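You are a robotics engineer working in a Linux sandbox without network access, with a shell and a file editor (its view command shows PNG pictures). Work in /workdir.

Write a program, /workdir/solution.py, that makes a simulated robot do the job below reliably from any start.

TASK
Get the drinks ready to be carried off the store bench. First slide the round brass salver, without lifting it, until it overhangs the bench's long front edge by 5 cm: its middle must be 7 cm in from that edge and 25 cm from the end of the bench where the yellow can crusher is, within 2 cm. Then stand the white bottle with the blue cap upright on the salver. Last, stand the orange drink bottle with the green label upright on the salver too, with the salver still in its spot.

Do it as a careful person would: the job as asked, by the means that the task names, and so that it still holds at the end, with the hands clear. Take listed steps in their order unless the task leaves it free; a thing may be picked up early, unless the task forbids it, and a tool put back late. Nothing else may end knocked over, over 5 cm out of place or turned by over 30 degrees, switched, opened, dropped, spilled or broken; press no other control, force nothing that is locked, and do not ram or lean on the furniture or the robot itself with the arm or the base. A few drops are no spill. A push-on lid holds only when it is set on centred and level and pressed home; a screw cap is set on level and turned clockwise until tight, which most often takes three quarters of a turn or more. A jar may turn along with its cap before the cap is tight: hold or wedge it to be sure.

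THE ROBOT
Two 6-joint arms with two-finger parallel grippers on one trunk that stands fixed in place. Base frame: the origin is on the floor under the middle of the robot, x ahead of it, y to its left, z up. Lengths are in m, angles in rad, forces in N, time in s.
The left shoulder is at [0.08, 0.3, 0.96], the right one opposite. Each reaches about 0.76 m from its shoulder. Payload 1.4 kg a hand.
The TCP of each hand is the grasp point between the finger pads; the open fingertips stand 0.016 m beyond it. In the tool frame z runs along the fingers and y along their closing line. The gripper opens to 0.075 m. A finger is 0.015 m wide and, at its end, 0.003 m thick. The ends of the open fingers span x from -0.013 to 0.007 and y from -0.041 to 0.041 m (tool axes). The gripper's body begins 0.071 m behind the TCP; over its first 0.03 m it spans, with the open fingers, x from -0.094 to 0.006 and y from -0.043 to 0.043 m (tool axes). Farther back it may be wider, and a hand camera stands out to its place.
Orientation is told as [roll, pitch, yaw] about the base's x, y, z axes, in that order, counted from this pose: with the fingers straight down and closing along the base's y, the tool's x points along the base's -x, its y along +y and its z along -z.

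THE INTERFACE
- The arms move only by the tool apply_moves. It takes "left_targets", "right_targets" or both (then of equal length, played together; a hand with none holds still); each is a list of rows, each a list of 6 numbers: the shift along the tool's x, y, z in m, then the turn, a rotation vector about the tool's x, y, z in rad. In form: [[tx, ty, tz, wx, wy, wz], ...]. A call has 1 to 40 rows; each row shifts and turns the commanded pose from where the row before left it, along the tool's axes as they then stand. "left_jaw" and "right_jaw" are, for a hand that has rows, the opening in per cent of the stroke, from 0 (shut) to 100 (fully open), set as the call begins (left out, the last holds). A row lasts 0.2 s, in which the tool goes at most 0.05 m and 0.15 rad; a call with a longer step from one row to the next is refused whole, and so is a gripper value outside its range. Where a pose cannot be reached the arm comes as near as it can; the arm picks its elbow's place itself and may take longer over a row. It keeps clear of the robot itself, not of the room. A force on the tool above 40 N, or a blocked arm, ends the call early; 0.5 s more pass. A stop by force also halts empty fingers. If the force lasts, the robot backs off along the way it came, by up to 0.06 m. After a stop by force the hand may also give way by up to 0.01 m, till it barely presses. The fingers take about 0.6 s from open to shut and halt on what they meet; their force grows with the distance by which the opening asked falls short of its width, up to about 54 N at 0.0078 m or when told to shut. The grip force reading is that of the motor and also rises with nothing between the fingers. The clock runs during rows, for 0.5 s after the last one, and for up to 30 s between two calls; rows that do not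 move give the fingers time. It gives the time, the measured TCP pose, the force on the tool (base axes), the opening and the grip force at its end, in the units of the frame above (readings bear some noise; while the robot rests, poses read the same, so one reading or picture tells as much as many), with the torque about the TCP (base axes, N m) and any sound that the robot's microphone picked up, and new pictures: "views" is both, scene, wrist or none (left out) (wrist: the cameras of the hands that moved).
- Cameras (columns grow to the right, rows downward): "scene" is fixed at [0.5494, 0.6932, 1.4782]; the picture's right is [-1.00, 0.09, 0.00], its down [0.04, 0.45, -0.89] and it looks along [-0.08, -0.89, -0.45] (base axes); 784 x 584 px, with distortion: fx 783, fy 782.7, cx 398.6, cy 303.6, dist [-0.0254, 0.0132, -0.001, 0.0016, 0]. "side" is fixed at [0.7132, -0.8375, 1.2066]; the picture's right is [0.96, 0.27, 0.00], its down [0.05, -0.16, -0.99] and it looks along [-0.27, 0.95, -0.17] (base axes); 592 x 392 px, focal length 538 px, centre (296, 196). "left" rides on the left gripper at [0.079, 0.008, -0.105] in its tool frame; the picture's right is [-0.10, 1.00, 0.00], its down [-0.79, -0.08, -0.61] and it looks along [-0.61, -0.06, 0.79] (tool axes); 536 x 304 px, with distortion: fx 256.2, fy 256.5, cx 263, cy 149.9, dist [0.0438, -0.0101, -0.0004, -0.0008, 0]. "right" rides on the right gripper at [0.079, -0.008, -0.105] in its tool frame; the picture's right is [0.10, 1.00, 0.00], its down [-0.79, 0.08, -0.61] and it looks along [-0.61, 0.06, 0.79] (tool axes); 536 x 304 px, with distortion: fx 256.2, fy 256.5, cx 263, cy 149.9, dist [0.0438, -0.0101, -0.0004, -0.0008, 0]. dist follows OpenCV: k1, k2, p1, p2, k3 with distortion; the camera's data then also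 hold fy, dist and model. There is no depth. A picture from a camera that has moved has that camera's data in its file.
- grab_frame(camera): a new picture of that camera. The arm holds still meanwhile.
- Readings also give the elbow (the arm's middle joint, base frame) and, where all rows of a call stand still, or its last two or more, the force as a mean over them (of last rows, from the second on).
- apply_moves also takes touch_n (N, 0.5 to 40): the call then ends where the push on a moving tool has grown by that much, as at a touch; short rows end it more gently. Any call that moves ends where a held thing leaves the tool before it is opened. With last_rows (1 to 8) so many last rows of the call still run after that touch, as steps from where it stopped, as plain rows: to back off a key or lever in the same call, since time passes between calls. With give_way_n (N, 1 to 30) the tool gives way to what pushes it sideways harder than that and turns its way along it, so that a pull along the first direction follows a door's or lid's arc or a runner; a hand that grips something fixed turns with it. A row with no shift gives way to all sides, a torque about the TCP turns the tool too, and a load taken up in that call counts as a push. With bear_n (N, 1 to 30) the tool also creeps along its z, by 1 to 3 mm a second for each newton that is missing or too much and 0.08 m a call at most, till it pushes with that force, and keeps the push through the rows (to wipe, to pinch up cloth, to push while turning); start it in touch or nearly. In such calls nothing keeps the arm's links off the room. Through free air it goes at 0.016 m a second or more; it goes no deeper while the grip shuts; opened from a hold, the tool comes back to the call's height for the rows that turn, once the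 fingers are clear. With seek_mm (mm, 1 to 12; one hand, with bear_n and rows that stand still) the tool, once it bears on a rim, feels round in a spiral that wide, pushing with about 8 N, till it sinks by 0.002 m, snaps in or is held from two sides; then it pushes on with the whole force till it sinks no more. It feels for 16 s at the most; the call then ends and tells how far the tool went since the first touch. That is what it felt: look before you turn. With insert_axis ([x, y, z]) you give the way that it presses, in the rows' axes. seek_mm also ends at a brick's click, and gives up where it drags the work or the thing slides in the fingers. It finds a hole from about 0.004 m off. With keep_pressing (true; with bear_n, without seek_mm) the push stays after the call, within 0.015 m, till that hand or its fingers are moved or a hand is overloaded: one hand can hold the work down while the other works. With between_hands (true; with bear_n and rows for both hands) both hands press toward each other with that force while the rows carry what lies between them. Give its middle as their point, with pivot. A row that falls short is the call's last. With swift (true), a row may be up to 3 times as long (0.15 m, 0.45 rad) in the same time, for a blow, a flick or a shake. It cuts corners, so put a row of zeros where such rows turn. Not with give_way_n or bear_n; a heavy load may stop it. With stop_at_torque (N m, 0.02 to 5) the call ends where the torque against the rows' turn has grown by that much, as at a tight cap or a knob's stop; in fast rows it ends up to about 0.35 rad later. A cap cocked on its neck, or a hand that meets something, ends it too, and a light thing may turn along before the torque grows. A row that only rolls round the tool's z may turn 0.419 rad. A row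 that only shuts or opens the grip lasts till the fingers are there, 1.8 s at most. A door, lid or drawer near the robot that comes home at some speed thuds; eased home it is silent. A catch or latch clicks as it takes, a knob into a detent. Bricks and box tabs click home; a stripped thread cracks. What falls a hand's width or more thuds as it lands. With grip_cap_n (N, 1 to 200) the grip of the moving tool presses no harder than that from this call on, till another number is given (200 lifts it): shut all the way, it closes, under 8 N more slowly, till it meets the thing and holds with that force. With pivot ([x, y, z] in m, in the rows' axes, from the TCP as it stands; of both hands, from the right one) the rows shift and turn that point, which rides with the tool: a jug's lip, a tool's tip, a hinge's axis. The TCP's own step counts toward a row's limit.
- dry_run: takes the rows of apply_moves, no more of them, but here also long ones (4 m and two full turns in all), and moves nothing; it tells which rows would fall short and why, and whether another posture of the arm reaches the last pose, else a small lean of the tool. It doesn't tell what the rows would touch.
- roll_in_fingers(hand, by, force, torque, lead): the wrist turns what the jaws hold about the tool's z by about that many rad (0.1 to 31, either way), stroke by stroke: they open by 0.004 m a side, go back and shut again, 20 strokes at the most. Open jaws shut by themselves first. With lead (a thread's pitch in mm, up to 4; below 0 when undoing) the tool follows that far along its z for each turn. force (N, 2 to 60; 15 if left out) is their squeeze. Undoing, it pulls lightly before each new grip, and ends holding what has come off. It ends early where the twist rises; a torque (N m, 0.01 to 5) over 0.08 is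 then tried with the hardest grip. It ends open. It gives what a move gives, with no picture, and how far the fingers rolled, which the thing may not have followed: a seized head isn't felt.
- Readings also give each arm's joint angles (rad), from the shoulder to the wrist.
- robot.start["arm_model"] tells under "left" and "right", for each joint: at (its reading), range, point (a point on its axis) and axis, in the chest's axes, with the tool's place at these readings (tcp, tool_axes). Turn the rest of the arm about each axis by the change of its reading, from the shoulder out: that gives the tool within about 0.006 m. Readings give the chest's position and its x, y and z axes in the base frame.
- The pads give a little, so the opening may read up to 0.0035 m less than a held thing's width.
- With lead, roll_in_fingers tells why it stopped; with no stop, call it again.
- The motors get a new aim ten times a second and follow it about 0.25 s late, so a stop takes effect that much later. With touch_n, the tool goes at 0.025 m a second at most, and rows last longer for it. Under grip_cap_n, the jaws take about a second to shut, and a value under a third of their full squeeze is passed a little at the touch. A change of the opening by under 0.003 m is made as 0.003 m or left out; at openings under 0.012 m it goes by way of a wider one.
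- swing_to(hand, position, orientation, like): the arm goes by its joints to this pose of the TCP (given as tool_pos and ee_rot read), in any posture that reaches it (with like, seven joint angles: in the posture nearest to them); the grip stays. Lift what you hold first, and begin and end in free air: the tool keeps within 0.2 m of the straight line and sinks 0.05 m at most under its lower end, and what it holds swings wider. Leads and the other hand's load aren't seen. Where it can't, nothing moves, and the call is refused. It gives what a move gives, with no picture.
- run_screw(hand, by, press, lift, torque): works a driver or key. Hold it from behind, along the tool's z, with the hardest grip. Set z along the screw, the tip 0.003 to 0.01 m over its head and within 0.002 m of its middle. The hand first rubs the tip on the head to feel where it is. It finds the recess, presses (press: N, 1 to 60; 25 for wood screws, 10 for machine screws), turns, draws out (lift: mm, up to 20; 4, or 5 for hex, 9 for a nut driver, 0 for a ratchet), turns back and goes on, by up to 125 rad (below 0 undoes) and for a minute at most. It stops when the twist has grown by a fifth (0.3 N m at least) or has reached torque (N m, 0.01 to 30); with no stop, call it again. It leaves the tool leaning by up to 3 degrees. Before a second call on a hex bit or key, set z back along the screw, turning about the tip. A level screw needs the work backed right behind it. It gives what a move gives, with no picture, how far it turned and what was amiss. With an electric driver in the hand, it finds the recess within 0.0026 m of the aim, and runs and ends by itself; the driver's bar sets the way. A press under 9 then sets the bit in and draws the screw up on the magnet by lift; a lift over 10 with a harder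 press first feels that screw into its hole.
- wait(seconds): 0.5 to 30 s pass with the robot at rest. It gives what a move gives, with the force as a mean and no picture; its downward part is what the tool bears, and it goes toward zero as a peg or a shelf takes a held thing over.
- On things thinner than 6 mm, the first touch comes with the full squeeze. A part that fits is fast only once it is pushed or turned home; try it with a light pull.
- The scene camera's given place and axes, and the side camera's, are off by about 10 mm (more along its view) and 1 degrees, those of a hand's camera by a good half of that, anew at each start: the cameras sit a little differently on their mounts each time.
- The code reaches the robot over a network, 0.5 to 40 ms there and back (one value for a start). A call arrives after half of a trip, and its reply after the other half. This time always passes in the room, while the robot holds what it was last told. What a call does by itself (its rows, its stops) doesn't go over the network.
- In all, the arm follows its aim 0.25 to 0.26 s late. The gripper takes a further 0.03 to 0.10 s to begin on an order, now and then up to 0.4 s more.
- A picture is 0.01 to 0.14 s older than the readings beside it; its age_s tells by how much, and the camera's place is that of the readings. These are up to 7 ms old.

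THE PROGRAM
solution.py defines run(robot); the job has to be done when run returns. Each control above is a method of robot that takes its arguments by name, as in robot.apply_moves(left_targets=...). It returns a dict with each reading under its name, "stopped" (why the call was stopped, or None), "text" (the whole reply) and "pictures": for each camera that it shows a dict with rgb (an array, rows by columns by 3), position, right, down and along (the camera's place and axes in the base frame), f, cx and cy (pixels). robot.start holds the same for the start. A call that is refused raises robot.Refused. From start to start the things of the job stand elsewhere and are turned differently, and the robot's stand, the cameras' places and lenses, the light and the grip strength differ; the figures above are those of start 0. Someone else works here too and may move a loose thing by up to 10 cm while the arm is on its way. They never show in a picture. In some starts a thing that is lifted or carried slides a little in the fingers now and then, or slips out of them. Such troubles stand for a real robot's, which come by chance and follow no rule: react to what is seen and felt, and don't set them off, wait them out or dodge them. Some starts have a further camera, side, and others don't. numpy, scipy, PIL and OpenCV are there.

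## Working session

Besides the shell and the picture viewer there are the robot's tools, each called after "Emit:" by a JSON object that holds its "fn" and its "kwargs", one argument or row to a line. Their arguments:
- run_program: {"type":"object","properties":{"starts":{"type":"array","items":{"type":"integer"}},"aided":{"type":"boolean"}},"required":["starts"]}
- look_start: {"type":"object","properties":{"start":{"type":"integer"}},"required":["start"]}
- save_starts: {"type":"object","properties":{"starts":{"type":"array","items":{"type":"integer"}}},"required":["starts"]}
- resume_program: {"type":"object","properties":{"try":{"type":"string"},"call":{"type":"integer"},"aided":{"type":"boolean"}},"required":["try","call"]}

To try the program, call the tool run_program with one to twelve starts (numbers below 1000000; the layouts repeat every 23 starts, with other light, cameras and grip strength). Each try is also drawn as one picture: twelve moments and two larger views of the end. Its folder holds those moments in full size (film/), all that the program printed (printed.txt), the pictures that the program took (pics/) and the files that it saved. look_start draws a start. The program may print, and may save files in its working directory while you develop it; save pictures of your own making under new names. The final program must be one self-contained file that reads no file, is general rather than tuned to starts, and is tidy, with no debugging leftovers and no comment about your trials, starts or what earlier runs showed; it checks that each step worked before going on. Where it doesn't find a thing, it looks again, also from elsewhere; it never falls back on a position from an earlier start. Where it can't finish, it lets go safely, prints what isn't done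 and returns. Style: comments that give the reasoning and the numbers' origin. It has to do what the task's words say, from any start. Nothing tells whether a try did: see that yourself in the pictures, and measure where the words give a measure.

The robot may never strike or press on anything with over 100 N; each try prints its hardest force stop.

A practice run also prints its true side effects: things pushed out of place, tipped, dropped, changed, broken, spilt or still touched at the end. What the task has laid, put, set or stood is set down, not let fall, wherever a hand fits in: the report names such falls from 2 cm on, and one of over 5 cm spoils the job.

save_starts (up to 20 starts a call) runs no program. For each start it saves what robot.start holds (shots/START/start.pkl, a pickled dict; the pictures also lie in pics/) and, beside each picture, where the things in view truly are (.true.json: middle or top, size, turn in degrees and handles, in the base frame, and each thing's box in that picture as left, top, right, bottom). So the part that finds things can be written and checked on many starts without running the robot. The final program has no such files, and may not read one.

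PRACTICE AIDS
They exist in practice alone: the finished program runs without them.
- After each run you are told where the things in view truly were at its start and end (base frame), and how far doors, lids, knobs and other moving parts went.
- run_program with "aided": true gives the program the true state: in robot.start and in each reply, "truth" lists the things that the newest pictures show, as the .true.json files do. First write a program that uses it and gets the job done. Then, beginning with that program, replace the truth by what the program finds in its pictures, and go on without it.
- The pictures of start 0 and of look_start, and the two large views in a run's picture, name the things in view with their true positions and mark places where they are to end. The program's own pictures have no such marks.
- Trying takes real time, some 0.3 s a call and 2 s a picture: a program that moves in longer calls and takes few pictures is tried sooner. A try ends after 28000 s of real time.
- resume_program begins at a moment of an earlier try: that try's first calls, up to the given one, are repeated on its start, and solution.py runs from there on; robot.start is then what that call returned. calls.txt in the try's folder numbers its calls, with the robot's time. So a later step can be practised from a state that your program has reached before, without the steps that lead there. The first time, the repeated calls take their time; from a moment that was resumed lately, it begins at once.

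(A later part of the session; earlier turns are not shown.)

```bash
cd /workdir && wc -l solution.py && sed -n 1,420p solution.py
```

```text
1259 solution.py
"""Slides the brass salver to its spot on the bench and stands the two bottles on it.

The program surveys the bench with the fixed camera and both hands' cameras, does the first step
that is still open, and surveys again, till a survey shows all three steps done. The salver is
dragged with the shut fingertips; a bottle is gripped from the side, guided by the hand's own camera.
Lengths are in m and places in the base frame, unless a comment says otherwise.
"""
import functools
import itertools
from dataclasses import dataclass

import cv2
import numpy as np
from scipy.optimize import least_squares
from scipy.spatial.transform import Rotation

UP = np.array([0.0, 0.0, 1.0])
DEG = np.pi / 180

# Sizes of the furniture and of the things. Where they are is always taken from the pictures.
BENCH_Z = 0.9
SALVER_RADIUS, SALVER_HEIGHT = 0.1175, 0.018
PLATE_HALF, PLATE_HEIGHT, ANVIL_RADIUS = np.array([0.13, 0.0765]), 0.01, 0.039   # the can crusher's base
CAP_RADIUS, CAP_HEIGHT = 0.015, 0.021


@dataclass(frozen=True)
class Bottle:
    name: str
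    height: float
    radius: float
    weight: float   # N: the contents printed on the label, and some 25 g of plastic
    waist: float    # where it is held: just under the shoulder, and so above its centre of mass
    cap_colour: str
    band_colour: str
    band: tuple     # the heights between which the label has that colour all round

    @property
    def cap(self):
        """The height of the cap's middle."""
        return self.height - CAP_HEIGHT / 2

    @property
    def stripe(self):
        """The height of the middle of the band's top 18 mm, which is all that the white bottle has."""
        return self.band[1] - 0.009

    @property
    def neck(self):
        """Where it is held if the waist is out of reach."""
        return self.height - 0.018


WHITE = Bottle("white bottle", 0.17, 0.0275, 2.8, 0.095, "blue", "blue", (0.0725, 0.0905))
ORANGE = Bottle("orange bottle", 0.19, 0.0285, 3.5, 0.11, "yellow", "green", (0.0215, 0.078))


class Trouble(Exception):
    """A step that cannot be finished; the message says why."""
    cost = 1   # how much of the job's patience it uses up


class Moved(Trouble):
    """A thing is not where the last survey has it."""


class Blocked(Trouble):
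    """An arm has met something or would not move. That must not be tried often."""
    cost = 8


class NoWay(Trouble):
    """No move is in reach and keeps clear of the other things. Another survey seldom changes that."""
    cost = 8


def turn(vector):
    return cv2.Rodrigues(np.asarray(vector, float))[0]


def turn_between(a, b):
    """The rotation vector, in the base frame, that takes the axes a to the axes b."""
    return Rotation.from_matrix(b @ a.T).as_rotvec()


def at_height(xy, z):
    xy = np.asarray(xy, float)[..., :2]
    return np.concatenate([xy, np.broadcast_to(z, xy.shape[:-1])[..., None]], -1)


def length(v):
    return np.linalg.norm(v, axis=-1)


def unit(v):
    return v / np.maximum(length(v), 1e-9)[..., None]


def dot(a, b):
    return np.sum(a * b, -1, keepdims=True)


def heading(angle):
    return np.stack([np.cos(angle), np.sin(angle)], -1)


def grid(centre, reach, step):
    """Points in a square, or a cube, about centre."""
    ticks = np.arange(-round(reach / step), round(reach / step) + 1) * step
    return centre + np.stack(np.meshgrid(*[ticks] * len(centre)), -1).reshape(-1, len(centre))


# ---------------------------------------------------------------------------------- the arms

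OPEN = 0.075
CAMERA = np.array([0.083, 0.0, -0.11, 0.028])   # a ball round the hand's camera, in the tool frame


@dataclass
class Pose:
    p: np.ndarray   # the TCP
    R: np.ndarray   # the tool's axes, as columns

    def shifted(self, by):
        return Pose(self.p + by, self.R)

    def backed(self, by):
        return self.shifted(-by * self.R[:, 2])

    def carry(self, points):
        """Points of the tool frame in the base frame."""
        return self.p + np.asarray(points) @ self.R.T

    def line_to(self, end, step, turn_step=0.08):
        spin = turn_between(self.R, end.R)
        n = int(max(length(end.p - self.p) / step, length(spin) / turn_step)) + 1
        return [Pose(self.p + (end.p - self.p) * k / n, turn(spin * k / n) @ self.R) for k in range(1, n + 1)]


def pointing(azimuth, dip):
    """Tool axes with the fingers along this azimuth, dip below level, and a level closing line."""
    z = np.r_[heading(azimuth) * np.cos(dip), -np.sin(dip)]
    y = np.r_[heading(azimuth + np.pi / 2), 0.0]
    return np.c_[np.cross(y, z), y, z]


class Arm:
    JOINTS = [0, 1, 3, 4, 5, 6]   # the third of the seven readings is no joint on this arm
    # N m / rad, from each joint's lag against its torque: three strong motors and a soft wrist.
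    STIFFNESS = np.array([80.0, 80.0, 80.0, 12.0, 12.0, 12.0])

    def __init__(self, robot, side):
        self.robot, self.side, self.reading = robot, side, robot.start
        model = robot.start["arm_model"][side]
        chest = Pose(np.array(robot.start["chest position"]), np.array(robot.start["chest axes"]).T)
        self.q0, self.range = (np.array(model[key])[self.JOINTS] for key in ("at", "range"))
        self.points = chest.carry(model["point"])[self.JOINTS]
        self.axes = (np.array(model["axis"]) @ chest.R.T)[self.JOINTS]
        self.tool = Pose(chest.carry(model["tcp"]), chest.R @ np.array(model["tool_axes"]).T)
        self.foot = self.points[0, :2]
        self.load = np.zeros(3)   # the outer force on the tool that the commands allow for

    @property
    def pose(self):
        fingers_down = np.diag([-1.0, 1.0, -1.0])
        rotation = Rotation.from_euler("xyz", self.reading[self.side + "_ee_rot"]).as_matrix()
        return Pose(np.array(self.reading[self.side + "_tool_pos"]), rotation @ fingers_down)

    @property
    def q(self):
        return np.array(self.reading[self.side + "_joint angles"])[self.JOINTS]

    @property
    def gap(self):
        return self.reading[self.side + "_finger_gap"]

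    def azimuth(self, point):
        return np.arctan2(point[1] - self.foot[1], point[0] - self.foot[0])

    def forward(self, q):
        """The tool's pose, the joints' places and the Jacobian at these joint angles."""
        R, t, points, axes = np.eye(3), np.zeros(3), [], []
        for point, axis, angle in zip(self.points, self.axes, q - self.q0):
            points.append(R @ point + t)
            axes.append(R @ axis)
            R = R @ turn(axis * angle)
            t = points[-1] - R @ point
        pose, points, axes = Pose(R @ self.tool.p + t, R @ self.tool.R), np.array(points), np.array(axes)
        return pose, points, np.c_[np.cross(axes, pose.p - points), axes].T

    def solve(self, pose, q=None):
        """Joint angles nearest to reaching the pose, and whether they do reach it."""
        q = self.q0 if q is None else q
        weights = np.array([1, 1, 1, 0.2, 0.2, 0.2])   # a turn counts at about the hand's length
        for _ in range(25):
            now, _, jacobian = self.forward(q)
            error = weights * np.r_[pose.p - now.p, cv2.Rodrigues(pose.R @ now.R.T)[0].ravel()]
            if length(error) < 5e-4:
                return q, True
            jacobian = weights[:, None] * jacobian
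            step = np.linalg.solve(jacobian.T @ jacobian + 1e-4 * np.eye(6), jacobian.T @ error)
            q = np.clip(q + step / max(1, 2.5 * np.abs(step).max()), *self.range.T)
            q[2] = max(q[2], 0.36)   # the elbow is stretched at 0.24: stay on the elbow-up side of it
        return q, False

    def aim_for(self, pose, load, q):
        """The command under which the soft joints come to rest at pose while load acts on the tool."""
        free, _, jacobian = self.forward(q)
        braced = self.forward(q - jacobian[:3].T @ load / self.STIFFNESS)[0]
        return Pose(pose.p + braced.p - free.p, braced.R @ free.R.T @ pose.R)

    def send(self, rows, gap=None, **options):
        options[self.side + "_targets"] = np.asarray(rows, float).tolist()
        if gap is not None:
            options[self.side + "_jaw"] = float(100 * gap / OPEN)
        try:
            self.reading = self.robot.apply_moves(**options)
        except self.robot.Refused as refusal:
            raise Blocked(f"the {self.side} arm refused a move: {refusal}") from refusal
        stop = self.reading["stopped"]
        if stop:
            self.load = np.zeros(3)   # a stop makes the measured pose the commanded one
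        if stop and gap is None:      # of a move of the fingers alone, their gap tells enough
            kind = Trouble if "left the tool" in stop else Blocked
            raise kind(f"the {self.side} arm was {stop.split(';')[0]}")

    def follow(self, poses, load=None):
        """Goes through the poses, one a row, while the load changes evenly. The rows count from where
        the tool really is, so that what it trails its command by is made up."""
        loads = np.linspace(self.load, self.load if load is None else load, len(poses) + 1)[1:]
        rows, q = [], self.q
        last = self.aim_for(self.pose, self.load, q)
        for pose, self.load in zip(poses, loads):
            if self.load.any():
                q = self.solve(pose, q)[0]
                pose = self.aim_for(pose, self.load, q)
            for aim in last.line_to(pose, 0.048, 0.145):
                rows.append(np.r_[(aim.p - last.p) @ last.R, turn_between(last.R, aim.R) @ last.R])
                last = aim
        for k in range(0, len(rows), 40):
            self.send(rows[k:k + 40])

    def go(self, pose, step=0.015, load=None):
        self.follow(self.pose.line_to(pose, step), load)

    def settle(self, pose, within=0.003):
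        """Works off what the joints' friction has left of a move."""
        for _ in range(2):
            if length(pose.p - self.pose.p) > within or length(turn_between(pose.R, self.pose.R)) > 2 * DEG:
                self.go(pose, 0.008)

    def bear(self, load):
        """Takes up or gives up a load over a second, without moving the tool."""
        self.follow([self.pose] * 5, np.asarray(load, float))

    def set_down(self):
        """Lets the held thing's weight go and leans on it a little. Unsupported, it would pull the soft
        arm down by 2 cm each time; so once the hand sinks by much less, the thing stands."""
        for _ in range(5):
            before = self.pose
            self.go(before.shifted(-0.003 * UP), 0.0007, 0.5 * UP)
            print("  sank", round(1000 * (before.p[2] - self.pose.p[2])), self.gap)   #D
            if before.p[2] - self.pose.p[2] < 0.008:
                return

    def jaw(self, gap, force=200):
        self.send(np.zeros((2, 6)), gap, grip_cap_n=force)

    def sweep(self, poses, last=None):
        """Goes through the poses, and on to the joint angles last, on a way that is straight in the
        joints, so that all of it is in reach."""
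        way, q = [], self.q
        for end in [self.solve(pose)[0] for pose in poses] + ([] if last is None else [np.array(last)]):
            n = int(np.max(np.abs(end - q) / [0.06, 0.07, 0.09, 0.11, 0.11, 0.11])) + 1
            way += [self.forward(between)[0] for between in np.linspace(q, end, n + 1)[1:]]
            q = end
        self.follow(way)

    def body(self, q, gap):
        """Balls (centre, radius) that cover forearm, wrist, camera, gripper and fingers."""
        balls = [(-0.044, 0, -0.15, 0.045), CAMERA, (0.045, 0, -0.112, 0.018)]
        for side in -1, 1:
            balls += [(-0.003, side * (gap / 2 - 0.004), 0.006, 0.01), (-0.01, side * (gap / 2 - 0.002), -0.022, 0.017),
                      (-0.02, side * (gap / 2 + 0.004), -0.056, 0.026), (-0.044, side * 0.015, -0.09, 0.05)]
        balls = np.array(balls)
        pose, joints, _ = self.forward(q)
        forearm = np.r_[np.linspace(joints[2], joints[3], 5), joints[4:5]]
        return np.r_[np.c_[pose.carry(balls[:, :3]), balls[:, 3]], np.c_[forearm, np.full(6, 0.042)]]


# ---------------------------------------------------------------------------------- what is where

@dataclass
class Place:
    foot: np.ndarray   # the middle of a bottle's bottom
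    axis: np.ndarray   # from there toward its cap

    def at(self, height):
        return self.foot + np.multiply.outer(height, self.axis)


def bottle_balls(bottle, place):
    """Balls (centre, radius) that cover a bottle at one place or many: the body up to the shoulder, then neck and cap."""
    heights = np.r_[np.linspace(0.02, bottle.height - 0.06, 6), bottle.height - 0.03, bottle.height - 0.01]
    radii = [bottle.radius + 0.002] * 6 + [CAP_RADIUS + 0.003] * 2
    centres = place.at(heights).reshape(-1, 3)
    return np.c_[centres, np.resize(radii, len(centres))]


class Layout:
    """The bench and the things on it, as last seen."""

    def __init__(self):
        self.corner = None    # where the front edge meets the end with the can crusher
        self.yaw = 0.0        # the heading from the front edge straight into the bench
        self.plate = None
        self.salver = None
        self.places = {}

    @property
    def inward(self):
        """Unit vectors away from the front edge and away from the end."""
        return heading(np.array([self.yaw, self.yaw - np.pi / 2]))

    @property
    def spot(self):
        """The task's place for the salver's middle."""
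        return self.corner + np.array([0.07, 0.25]) @ self.inward

    def inset(self, xy):
        """How far inside the bench's top these points are."""
        return np.min((xy - self.corner) @ self.inward.T, -1)

    def off_salver(self, xy):
        return length(xy - self.salver) - SALVER_RADIUS

    def off_plate(self, xy):
        beyond = np.abs((xy - self.plate) @ self.inward.T) - PLATE_HALF
        return length(np.maximum(beyond, 0)) + np.minimum(beyond.max(-1), 0)

    def floor(self, xy, radius=0.0):
        """The height of what a disc of this radius would stand on."""
        return BENCH_Z + np.maximum(PLATE_HEIGHT * (self.off_plate(xy) < radius),
                                    SALVER_HEIGHT * (self.off_salver(xy) < radius))

    def level(self, xy, radius):
        """Whether a disc of this radius would stand with all of its bottom on one thing."""
        top = self.floor(xy, radius)
        return (top == self.floor(xy, -radius)) & ((self.inset(xy) > radius) | (top > BENCH_Z))

    def room(self, balls, without=None):
        """The least air between these balls and what stands on the bench."""
        post = self.plate + 0.07 * self.inward[0]   # post and upright lever stand on the plate's rear third
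        others = np.concatenate([[[*post, BENCH_Z + z, 0.06] for z in np.arange(0.03, 0.6, 0.04)]]
                                + [bottle_balls(b, place) for b, place in self.places.items() if b != without])
        return np.min(length(balls[:, None, :3] - others[:, :3]) - balls[:, 3:] - others[:, 3])

    def headroom(self, balls):
        """The least air between these balls and the bench, the salver or the plate."""
        xy, z = balls[:, :2], balls[:, 2] - BENCH_Z
        slabs = (-self.inset(xy), 0.0), (self.off_salver(xy), SALVER_HEIGHT), (self.off_plate(xy), PLATE_HEIGHT)
        return np.min([np.hypot(np.maximum(beside, 0), np.maximum(z - top, 0)) for beside, top in slabs] - balls[:, 3])

    def served(self, bottle):
        """Whether the bottle stands on the salver, inside the rim, which is 2 cm wide."""
        return self.off_salver(self.places[bottle].foot[:2]) < -0.02 - bottle.radius


# ---------------------------------------------------------------------------------- pictures

class View:
    """A picture and its camera. Things are told by their contrast with what is right beside them,
    in a colour ratio, so that brightness, colour cast and haze matter little."""

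    def __init__(self, picture, fixed, fix=None):
        self.given = Pose(np.array(picture["position"], float),
                          np.array([picture["right"], picture["down"], picture["along"]], float).T)
        self.focal = np.array([picture["f"], picture.get("fy", picture["f"])])
        self.centre = np.array([picture["cx"], picture["cy"]])
        self.dist = np.array(picture.get("dist", np.zeros(5)), float)
        # How far the given place and axes may be off, as the robot's description tells.
        self.doubt = np.repeat([0.01, 1 * DEG] if fixed else [0.01, 3 * DEG], 3)
        self.fix = np.zeros(6) if fix is None else fix.copy()   # the correction: a shift and a turn
        r, g, b = cv2.split(cv2.GaussianBlur(np.float32(picture["rgb"]), (0, 0), 0.7))

        def excess(a, over):
            return (a - over) / (a + over + 60)   # the 60 keeps the grain of dark parts down

        self.maps = {"yellow": excess(np.minimum(r, g), b), "blue": np.maximum(excess(b, r), 0),
                     "green": np.maximum(excess(g, np.maximum(r, b)), 0),
                     "pale": b / np.percentile(b, 85),   # the bench is bluer than floor, wall and cabinet
                     "dark": -np.log(np.maximum(r, g) + 60),
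                     "no red": -r / np.percentile(r, 85), "no blue": -b / np.percentile(b, 85)}

    def camera(self, fix=None):
        fix = self.fix if fix is None else fix
        return Pose(self.given.p + fix[:3], turn(fix[3:]) @ self.given.R)

    def rays(self, points):
        camera = self.camera()
        return (points - camera.p) @ camera.R

    def pixels(self, points):
        rays = self.rays(points)
        depth = np.maximum(rays[..., 2], 1e-3)
        x, y = np.clip(rays[..., 0] / depth, -1.5, 1.5), np.clip(rays[..., 1] / depth, -1.5, 1.5)
        k1, k2, p1, p2, k3 = self.dist
        r2 = x * x + y * y
        scale = 1 + r2 * (k1 + r2 * (k2 + r2 * k3))
        bent = np.stack([x * scale + 2 * p1 * x * y + p2 * (r2 + 2 * x * x),
                         y * scale + 2 * p2 * x * y + p1 * (r2 + 2 * y * y)], -1)
        return bent * self.focal + self.centre

    def read(self, colour, points):
        """The map's values where these points show; nan outside the picture."""
        pixels = np.float32(self.pixels(points)).reshape(-1, 1, 2)
        values = [cv2.remap(self.maps[colour], pixels[k:k + 30000], None, cv2.INTER_LINEAR, borderValue=np.nan)
                  for k in range(0, len(pixels), 30000)]   # remap takes 32767 rows at most
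        return np.concatenate(values).reshape(points.shape[:-1])
```

Emit:
{"fn": "run_program", "kwargs": {
  "starts": [41,42,43,44]
}}

```text
start 41: the program ran to its end; ended at 210 s after 176 calls; force stops 0; side effects: none; picture: runs/017_start41/film.png
truly, at the start (base frame, m): brass salver middle [0.458, -0.161, 0.909], turned -100.0 degrees; ayran bottle middle [0.428, 0.254, 0.985], turned 97.0 degrees; guava drink bottle middle [0.591, 0.251, 0.995], turned 0.0 degrees
truly, at the end (base frame, m): brass salver middle [0.417, 0.053, 0.909], turned -96.0 degrees; store bench top [0.62, -0.75, 0.9], turned 90.0 degrees; ayran bottle middle [0.423, 0.011, 1.003], turned 66.0 degrees; guava drink bottle middle [0.413, 0.104, 1.013], turned -53.0 degrees
truly, parts that move: can crusher lever turns from 0 (shut) to 88 (open) degrees: -0 at the start, -0 to -0 on the way, -0 at the end
While sliding the salver to its spot, the salver is not where it should be.

start 42: the program ran to its end; ended at 131 s after 110 calls; force stops 0; side effects: none; picture: runs/017_start42/film.png
truly, at the start (base frame, m): brass salver middle [0.5, -0.055, 0.909], turned 90.0 degrees; ayran bottle middle [0.53, 0.233, 0.985], turned -64.0 degrees; guava drink bottle middle [0.641, 0.207, 0.995], turned 146.0 degrees
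truly, at the end (base frame, m): brass salver middle [0.463, 0.051, 0.909], turned 95.0 degrees; store bench top [0.67, -0.75, 0.9], turned 90.0 degrees; ayran bottle middle [0.468, 0.001, 1.003], turned -93.0 degrees; guava drink bottle middle [0.464, 0.102, 1.013], turned 128.0 degrees
truly, parts that move: can crusher lever turns from 0 (shut) to 88 (open) degrees: -0 at the start, -0 to -0 on the way, -0 at the end

start 43: the program ran to its end; ended at 134 s after 111 calls; force stops 0; side effects: none; picture: runs/017_start43/film.png
truly, at the start (base frame, m): brass salver middle [0.522, -0.2, 0.91], turned 90.0 degrees; ayran bottle middle [0.53, 0.113, 0.985], turned 78.0 degrees; guava drink bottle middle [0.695, 0.084, 0.995], turned -45.0 degrees
truly, at the end (base frame, m): brass salver middle [0.463, -0.044, 0.909], turned 95.0 degrees; ayran bottle middle [0.466, -0.091, 1.003], turned 61.0 degrees; guava drink bottle middle [0.458, 0.016, 1.013], turned -81.0 degrees
truly, parts that move: can crusher lever turns from 0 (shut) to 88 (open) degrees: -0 at the start, -0 to -0 on the way, -0 at the end

start 44: the program ran to its end; ended at 131 s after 108 calls; force stops 0; side effects: none; picture: runs/017_start44/film.png
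truly, at the start (base frame, m): brass salver middle [0.499, -0.067, 0.909], turned 86.0 degrees; ayran bottle middle [0.441, 0.189, 0.985], turned 158.0 degrees; guava drink bottle middle [0.741, 0.162, 0.995], turned -180.0 degrees
truly, at the end (base frame, m): brass salver middle [0.469, 0.002, 0.909], turned 87.0 degrees; store bench top [0.67, -0.8, 0.9], turned 90.0 degrees; ayran bottle middle [0.474, -0.04, 1.003], turned 134.0 degrees; guava drink bottle middle [0.46, 0.053, 1.013], turned 131.0 degrees
truly, parts that move: can crusher lever turns from 0 (shut) to 88 (open) degrees: -0 at the start, -0 to -0 on the way, -0 at the end
```

```bash
cd /workdir && sed -n 420,830p solution.py
```

```text
    def contrast(self, colour, points, normals, margin):
        """From -1 to 1: how clearly the colour ends at these points, going along the normals."""
        step = self.read(colour, points - margin * normals) - self.read(colour, points + margin * normals)
        return np.tanh(np.nan_to_num(step) / CLEAR_STEP[colour])


CLEAR_STEP = {"yellow": 0.15, "blue": 0.2, "green": 0.15, "pale": 0.3, "dark": 0.6, "no red": 0.6, "no blue": 0.6}


@dataclass
class Outline:
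    """Points of a flat thing's edge, from its anchor in the layout, with their outward normals."""
    anchor: str
    colour: str
    points: np.ndarray
    normals: np.ndarray
    top: float      # heights over the bench at which the outline shows: on the side facing
    bottom: float   # away from a camera, and on the side facing it

    def seen_from(self, view, anchor, yaw):
        axes = heading(np.array([yaw, yaw + np.pi / 2]))
        points, normals = np.asarray(anchor)[..., None, :] + self.points @ axes, self.normals @ axes
        facing = np.sum((view.camera().p[:2] - points) * normals, -1) > 0
        return at_height(points, BENCH_Z + np.where(facing, self.bottom, self.top)), at_height(normals, 0.0)


def straight(start, end, count):
    """Points of an edge that has its thing on the left, and their normals."""
    along = np.subtract(end, start) / length(np.subtract(end, start))
    return np.linspace(start, end, count), np.tile([along[1], -along[0]], (count, 1))


def circle(radius, count):
    """Points of a circle and their normals; a negative radius makes it a hole."""
    normals = heading(np.arange(count) * 2 * np.pi / count)
    return radius * normals, normals


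def plate_edges():
    """The plate's front, its sides as far as the post leaves them in view, and its grey anvil."""
    x, y = PLATE_HALF
    parts = [straight((-x, y - 0.025), (-x, 0.025 - y), 9), circle(-ANVIL_RADIUS, 14),
             straight((0.025 - x, -y), (0.06, -y), 12), straight((0.06, y), (0.025 - x, y), 12)]
    return [np.concatenate(column) for column in zip(*parts)]


SALVER = Outline("salver", "yellow", *circle(SALVER_RADIUS, 56), 0.016, 0.013)
PLATE = Outline("plate", "yellow", *plate_edges(), PLATE_HEIGHT, 0.0015)
# The pale top shows some millimetres short of the bench's outer measures: 10 in front, 3 at the end.
FRONT = Outline("corner", "pale", *straight((0.01, -0.02), (0.01, -0.55), 40), 0.0, -0.032)
END = Outline("corner", "pale", *straight((0.36, -0.003), (0.025, -0.003), 36), 0.0, 0.0)


def outline_score(view, outline, anchors, yaw, margin):
    return view.contrast(outline.colour, *outline.seen_from(view, anchors, yaw), margin).mean(-1)


def search(score, centre, reach, stages=((0.016, 0.02), (0.004, 0.012))):
    """The point within reach of centre with the best score(points, margin), and that score. Each
    stage has a grid's step and a margin, wide enough that the thing cannot fall through the grid."""
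    for step, margin in stages:
        points = grid(centre, reach, step)
        scores = score(points, margin)
        centre, reach = points[scores.argmax()], 1.5 * step
    return centre, scores.max()


def align(view, layout):
    """Turns and shifts a camera over the bench till it shows salver and plate where the layout has them."""
    tries = []
    for yaw in np.arange(-9, 10, 3) * DEG:
        arm = view.given.p - at_height(layout.salver, BENCH_Z)
        view.fix = np.r_[turn(yaw * UP) @ arm - arm, yaw * UP]
        shift, score = search(lambda shifts, margin: sum(
            outline_score(view, outline, getattr(layout, outline.anchor) + shifts, layout.yaw, margin)
            for outline in (SALVER, PLATE)) / 2, np.zeros(2), 0.16)
        tries.append((score, view.fix - np.r_[shift, np.zeros(4)]))
    score, view.fix = max(tries, key=lambda entry: entry[0])
    return score


def trace(view, outline, layout, window):
    """Where the picture shows the outline, within window of where the layout has it: the indices of
    the points found, their rays, their heights and how far each may be off on the bench."""
    points, normals = outline.seen_from(view, getattr(layout, outline.anchor), layout.yaw)
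    across = np.arange(-window - 0.003, window + 0.0031, 0.0005)
    values = view.read(outline.colour, points[:, None] + across[:, None] * normals[:, None])
    falls = np.nan_to_num(values[:, :-12] + values[:, 3:-9] - values[:, 9:-3] - values[:, 12:]) / 2
    best = falls.argmax(1)
    found = np.flatnonzero((falls.max(1) > 0.25 * CLEAR_STEP[outline.colour]) & (best > 0)
                           & (best < falls.shape[1] - 1) & np.isfinite(values).all(1))
    edge = points + across[6 + best, None] * normals
    tangent = view.pixels(edge + 0.001 * np.cross(UP, normals)) - view.pixels(edge)
    outward = view.pixels(edge + 0.001 * normals) - view.pixels(edge)
    area = np.abs(tangent[:, 0] * outward[:, 1] - tangent[:, 1] * outward[:, 0])
    pixel = 0.001 * length(tangent)[found] / area[found]
    return found, view.rays(edge[found]), edge[found, 2], np.hypot(pixel, 0.0015)


def adjust(views, outlines, layout, window):
    """Fits the cameras and the layout together to the traced outlines. The known sizes of salver
    and plate take out the cameras' errors, which alone would be 2 to 6 cm on the bench. Gives, for
    each view and outline, the share of the outline that is found where the fit has it."""
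    anchors = sorted({outline.anchor for outline in outlines})
    traces = [(k, outline, trace(view, outline, layout, window))
              for k, view in enumerate(views) for outline in outlines]
    doubt = np.r_[np.concatenate([view.doubt for view in views]), 1 * DEG]   # the robot faces the bench

    def misses(x):
        cameras = [view.camera(fix) for view, fix in zip(views, x[:len(doubt) - 1].reshape(-1, 6))]
        where = dict(zip(anchors, x[len(doubt):].reshape(-1, 2)))
        axes = heading(x[len(doubt) - 1] + np.array([0, np.pi / 2]))
        for k, outline, (found, rays, heights, spread) in traces:
            rays = rays @ cameras[k].R.T
            hits = cameras[k].p[:2] + rays[:, :2] * ((heights - cameras[k].p[2]) / rays[:, 2])[:, None]
            off = (hits - where[outline.anchor]) @ axes.T - outline.points[found]
            yield np.sum(off * outline.normals[found], -1) / spread

    def residuals(x):
        miss = np.concatenate(list(misses(x)))
        # Cauchy's loss for the points, as some lie on a finger's or a bottle's edge instead.
        return np.r_[np.sign(miss) * np.sqrt(np.log1p(miss ** 2)), x[:len(doubt)] / doubt, (x - start) / 0.3]

    start = np.concatenate([view.fix for view in views] + [[layout.yaw]] + [getattr(layout, a) for a in anchors])
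    x = least_squares(residuals, start, method="lm", x_scale=0.01, ftol=1e-4).x
    for view, fix in zip(views, x[:len(doubt) - 1].reshape(-1, 6)):
        view.fix = fix
    layout.yaw = x[len(doubt) - 1]
    for anchor, xy in zip(anchors, x[len(doubt):].reshape(-1, 2)):
        setattr(layout, anchor, xy)
    shares = [np.sum(np.abs(miss) < 1.5) / len(outline.points) for miss, (_, outline, _) in zip(misses(x), traces)]
    return np.reshape(shares, (len(views), len(outlines)))


def find_corner(views, layout):
    """The edges are the lines, before the crusher's plate and beyond it, at which the pale top ends
    in all views alike. A line on floor or wall falls elsewhere in each view, so the view that agrees
    best does not count."""
    corner = layout.plate - np.array([0.3, 0.25]) @ layout.inward   # only a place to search from
    for _ in range(2):
        for outline, inward, half in zip((FRONT, END), layout.inward, PLATE_HALF):
            least = max(half, (layout.plate - layout.salver) @ inward) + 0.01   # both are on the bench
            depths = least + np.arange(0.0, 0.4, 0.003)
            corners = corner + np.outer((layout.plate - corner) @ inward - depths, inward)
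            scores = np.sort([outline_score(view, outline, corners, layout.yaw, 0.012) for view in views], 0)
            corner = corners[np.maximum(scores[:-1], 0).sum(0).argmax()]
    return corner


def find_bench(views, before):
    """Salver, plate and the bench's corner, and the cameras set right by them. The plate is bolted
    down, so a layout from before tells where to look for the edges once the salver hides part of them."""
    ahead = np.array([0.6, 0.0])   # the search covers all that the arms can reach
    guesses = [[search(lambda anchors, margin: outline_score(view, outline, anchors, 0.0, margin), ahead, 0.4)
                for outline in (SALVER, PLATE)] for view in views]
    for guess in sorted(guesses, key=lambda pair: -min(pair[0][1], pair[1][1])):
        layout = Layout()
        (layout.salver, _), (layout.plate, _) = guess
        for view in views:
            align(view, layout)
        for window in 0.02, 0.012, 0.008:
            adjust(views, (SALVER, PLATE), layout, window)
        if before:
            layout.corner = layout.plate + (before.corner - before.plate) @ before.inward.T @ layout.inward
        else:
            layout.corner = find_corner(views, layout)
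        for window in 0.015, 0.01, 0.008:
            shares = adjust(views, (SALVER, PLATE, FRONT, END), layout, window)
        print("  shares", shares.T.ravel().round(1), "yaw", round(layout.yaw / DEG, 1))   #D
        if np.all(np.sum(shares > 0.3, 0) >= 2):   # each outline has to be borne out by two cameras
            return layout
    raise Trouble("the salver, the can crusher and the bench's edges are not all in sight")


def drum(eye, middles, radius, height, solid):
    """Points of the outline that upright cylinders show to the eye, and their outward normals: three
    on each flank, then four on each end. Of a label, which is not solid, only the near half counts."""
    middles = middles[..., None, :]
    ray = unit(middles - eye)
    side = unit(np.cross(ray, UP))
    away = np.cross(UP, side)
    along = np.outer([-0.3, 0.0, 0.3], height * UP)
    points = [middles + sign * radius * side + along for sign in (-1, 1)]
    normals = [np.repeat(sign * side, len(along), -2) for sign in (-1, 1)]
    cos, sin = heading(np.linspace(40, 140, 4) * DEG).T[..., None]
    for outward in -UP, UP:
        end = middles + height / 2 * outward
        bulge = np.where(solid & (dot(eye - end, outward) > 0), away, -away)
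        points.append(end + radius * (cos * side + sin * bulge))
        normal = unit(np.cross(cos * bulge - sin * side, ray))
        normals.append(normal * np.sign(dot(normal, outward)))
    return np.concatenate(points, -2), np.concatenate(normals, -2)


def cap_score(view, colour, middles, margin):
    return view.contrast(colour, *drum(view.camera().p, middles, CAP_RADIUS, CAP_HEIGHT, True), margin).mean(-1)


def bottle_score(views, bottle, feet):
    """About 0.6 for each picture that shows the bottle standing at such a place. Cap and band are
    multiplied, as other things have one of their colours, but nothing else has both."""
    low, high = bottle.band
    cap = band = 0.0
    for view in views:
        outline = drum(view.camera().p, feet + (low + high) / 2 * UP, bottle.radius, high - low, False)
        band += view.contrast(bottle.band_colour, *outline, 0.008).mean(-1)
        cap += cap_score(view, bottle.cap_colour, feet + bottle.cap * UP, 0.008)
    return np.sqrt(np.maximum(cap, 0) * np.maximum(band, 0))


def find_standing(views, bottle, layout, centre, reach):
    """The likeliest place of the upright bottle, and its score."""
    spots = grid(centre, reach, 0.006)
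    spots = spots[layout.inset(spots) > -0.03]
    scores = bottle_score(views, bottle, at_height(spots, layout.floor(spots)))
    near = length(spots - spots[scores.argmax()]) < 0.03
    xy = np.average(spots[near], 0, np.maximum(scores[near] - 0.85 * scores.max(), 1e-9))   # the peak is flat
    return Place(at_height(xy, layout.floor(xy)), UP), scores.max()


def find_bottle(views, bottle, layout):
    place, score = find_standing(views, bottle, layout, layout.corner + np.array([0.25, 0.3]) @ layout.inward, 0.3)
    print("  ", bottle.name, place.foot, round(score, 2))   #D
    if score < 0.75:   # more than one picture can give
        raise Trouble(f"the {bottle.name} is not seen standing on the bench")
    return place


# The outline that an open finger shows to its hand's camera, in the tool frame: along the inner
# face's far edge, over the tip and back along the outer edge.
FINGER = np.array([(-0.036, 0.0375, -0.03), (-0.017, 0.0375, 0.0), (-0.005, 0.0375, 0.014), (0.005, 0.0385, 0.017),
                   (0.005, 0.0415, 0.017), (0.005, 0.0463, -0.01), (0.005, 0.0565, -0.035)])


def mount_error(view, pose):
    """How far a hand's camera sits from its given place, by where it shows the open fingers."""
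    points, normals = [], []
    for side in -1, 1:
        corners = pose.carry(FINGER * [1, side, 1])
        for a, b, count in zip(corners, corners[1:], (6, 3, 0, 2, 6, 4)):
            points.append(np.linspace(a, b, 2 * count + 1)[1::2])
            normals.append(side * unit(np.cross(b - a, points[-1] - view.given.p)))
    points, normals = np.concatenate(points), np.concatenate(normals)
    shift, _ = search(lambda shifts, margin: view.contrast("dark", shifts[:, None] + points, normals, margin).mean(1),
                      np.zeros(3), 0.018, ((0.003, 0.003), (0.00075, 0.0012)))
    return -shift


def find_cap(view, bottle, near, reach):
    """The cap's middle by one picture from close by, and how clearly it shows. The colour tells which
    thing it is, but fades toward the shaded sides. The size, and with it the distance, is therefore
    taken from the light that the cap swallows."""
    rough, score = search(lambda middles, margin: cap_score(view, bottle.cap_colour, middles, margin),
                          near, reach, ((0.006, 0.006),))
    lacking = {"blue": "no red", "yellow": "no blue"}[bottle.cap_colour]
    ray = unit(rough - view.camera().p)
    across = unit(np.cross(ray, UP))
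    axes = np.array([across, np.cross(ray, across), 7 * ray])   # the picture changes least along the ray

    def outline(shifts, margin):
        middles = rough + shifts @ axes
        # A highlight can pass for the cap's edge; of two like fits, the one at the expected distance wins.
        surprise = ((middles - near) @ ray / reach) ** 2
        return cap_score(view, lacking, middles, margin) + 0.15 * (
            cap_score(view, bottle.cap_colour, middles, margin) - surprise)

    shift, _ = search(outline, np.zeros(3), 0.009, ((0.001, 0.0016), (0.0003, 0.001)))
    return rough + shift @ axes, score


def find_band(view, bottle, near):
    """The middle of the label's coloured band, looked for to either side of near; None if it does not show."""
    side = unit(np.cross(near - view.camera().p, UP))
    middles = near + np.outer(np.arange(-0.016, 0.0161, 0.0005), side)
    rises = np.outer([-0.007, 0.0, 0.007], UP)   # the height is known only about that well
    points, normals = drum(view.camera().p, middles[:, None] + rises, bottle.radius, 0.018, False)
    scores = np.mean([view.contrast(bottle.band_colour, points, normals, margin)[..., :6]   # the two flanks
                      for margin in (0.002, 0.004, 0.006)], (0, 3)).max(1)
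    print("    band %.2f" % scores.max(), round(1000 * (middles[scores.argmax()] - near) @ side))   #D
    return middles[scores.argmax()] if scores.max() > 0.2 else None


def skin(view, pads, radius):
    """How the colours change down the near side of a held bottle, mm by mm from just above the pads."""
    toward = view.camera().p - pads
    across = at_height(radius * heading(np.arctan2(toward[1], toward[0]) + np.linspace(-0.6, 0.6, 25)), 0.0)
    points = pads + across - np.arange(-0.01, 0.07, 0.001)[:, None, None] * UP
    colours = [view.read(name, points).mean(1) / CLEAR_STEP[name] for name in ("yellow", "blue", "green", "dark")]
    return np.nan_to_num(np.gradient(colours, axis=1))


def slide_between(before, after):
    """How far down the pattern has moved from one skin to the other."""
    match = sum(np.correlate(b, a, "same") for a, b in zip(before, after))
    print("    hang %d %.2f %.2f" % (match.argmax() - len(match) // 2, match.max() / np.sqrt((before ** 2).sum() * (after ** 2).sum()), match[abs(np.arange(len(match)) - match.argmax()) > 4].max() / match.max()))   #D
    return 0.001 * (match.argmax() - len(match) // 2)


# ---------------------------------------------------------------------------------- plans

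TIP = np.array([0.004, 0.0, 0.016])           # in the tool frame: the shut fingertips' lower corner,
PAD = np.array([-0.004, 0.0, -0.006])         # and the middle of the pads, where a cap is held
CARRY = 0.02        # a bottle's height over what it crosses: twice what the arm strays by, yet no fall if it slips
HOVER = 0.04        # the fingertips' height before they press: more than the readings' error
LEAST_ROOM = 0.012  # about the error of a bottle's place
AMPLE_ROOM = 0.035
ALOFT = BENCH_Z + SALVER_HEIGHT + ORANGE.height + 0.03   # what stays above this passes over the bottles


def stations(corners, step):
    """Points along a broken line, at most step apart."""
    legs = [np.linspace(a, b, int(length(b - a) / step) + 2)[1:] for a, b in zip(corners, corners[1:])]
    return np.concatenate([[corners[0]], *legs])


def aloft(pose):
    """The pose, raised till the fingers and the camera under them pass over the bottles. A steep hand
    does not reach that high, so it is tilted up."""
    x, y, z = pose.R[:, 2]
    axes = pointing(np.arctan2(y, x), min(np.arcsin(-z), 40 * DEG))
    lowest = min(axes[2] @ TIP, axes[2] @ CAMERA[:3] - CAMERA[3])
    return Pose(at_height(pose.p, max(pose.p[2], ALOFT - lowest)), axes)


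def lead_in(pose):
    """The poses by which a hand comes to its work, and in reverse leaves it."""
    return [aloft(pose.backed(0.11)), pose.backed(0.09), pose.backed(0.045), pose]


def tightness(room):
    return np.inf if room < LEAST_ROOM else 100 * max(AMPLE_ROOM - room, 0.0)


def strain(arm, poses, gap, layout, without=None):
    """What speaks against these poses: 1 for each cm of room that is lacking, and as much for each
    0.1 rad by which a joint is too near its end or the elbow too straight. Infinite if they won't do."""
    q, balls, cramp = None, [], 0.0
    for pose in poses:
        q, reached = arm.solve(pose, q)
        if not reached:
            return np.inf
        balls.append(arm.body(q, gap))
        cramp = max(cramp, 0.75 - q[2], *(0.12 - np.abs(q - arm.range.T).min(0)))
    balls = np.concatenate(balls)
    clear_of_bench = layout.headroom(balls[balls[:, 3] > 0.0175]) + 0.005   # but for the fingers' ends
    return 10 * cramp + tightness(min(layout.room(balls, without), clear_of_bench))


def least(options):
    return min((option[0] for option in options), default=np.inf)


def best(options, complaint):
    """The cheapest of pairs of a cost and a plan."""
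    if least(options) == np.inf:
        raise NoWay(complaint)
    c = min(options, key=lambda option: option[0])[1]; h = getattr(c, "hold", c)   #D
    print("  plan cost %.1f" % least(options), h.arm.side, "dip", round(h.dip / DEG), "h", round(getattr(h, "height", 0), 3), getattr(c, "skews", np.zeros(1))[[0, -1]] / DEG, c.way[[0, len(c.way) // 2, -1]].ravel())   #D
    return min(options, key=lambda option: option[0])[1]


@dataclass
class Drag:
    """How the salver is to be slid."""
    arm: Arm
    dip: float
    way: np.ndarray   # of the fingertips

    def pose(self, xy, z=BENCH_Z + SALVER_HEIGHT):
        axes = pointing(self.arm.azimuth(xy), self.dip)
        return Pose(at_height(xy, z) - axes @ TIP, axes)


def salver_way(layout):
    """The salver's way to its spot, and the bottle that blocks it, if any. Where the straight way
    would graze something, it goes out to the edge first and then along it."""
    ahead, aside = (layout.spot - layout.salver) @ layout.inward.T

    def rooms(way):
        middles = stations(way, 0.01)
        found = {None: layout.off_plate(middles)}
        for bottle, place in layout.places.items():
            if layout.off_salver(place.foot[:2]) > 0:
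                found[bottle] = length(middles - place.foot[:2]) - SALVER_RADIUS - bottle.radius
        return found

    ways = [np.array([layout.salver, layout.spot])]
    if abs(aside) > 0.04 and abs(ahead) > 0.015:
        ways += [np.array([layout.salver, layout.spot - share * aside * layout.inward[1], layout.spot])
                 for share in (0.4, 0.7, 1.0)]
    way = max(ways, key=lambda way: min(0.015, *map(np.min, rooms(way).values())))
    blockers = [bottle for bottle, room in rooms(way).items() if bottle and room.min() < min(0.004, room[0])]
    return way, blockers[0] if blockers else None


def plan_drag(arms, layout, way):
    """The fingertips press near the salver's middle, where they hardly spin it, and always over the
    bench, where they cannot tip it. They stand steeply, as they skid below about 50 degrees. Where
    neither arm reaches both ends of the way, one does the first half."""
    way, options = stations(way, 0.06), []
    offsets = np.r_[[np.zeros(2)], circle(0.03, 12)[0], circle(0.055, 12)[0], circle(0.085, 12)[0]]
    for count, offset, dip, arm in itertools.product({len(way), len(way) // 2 + 1}, offsets, (70, 65, 60), arms):
        cost = 3 * (count < len(way)) + 40 * length(offset) + (70 - dip) / 10
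        drag = Drag(arm, dip * DEG, way[:count] + offset)
        if cost < least(options) and layout.inset(drag.way).min() >= min(0.03, layout.inset(way).min()):
            poses = [drag.pose(xy) for xy in stations(drag.way, 0.04)]
            poses += lead_in(poses[-1].shifted(HOVER * UP)) + lead_in(poses[0].shifted(HOVER * UP))
            options.append((cost + strain(arm, poses, 0.0, layout), drag))
    return best(options, "no hand gets at the salver")
```

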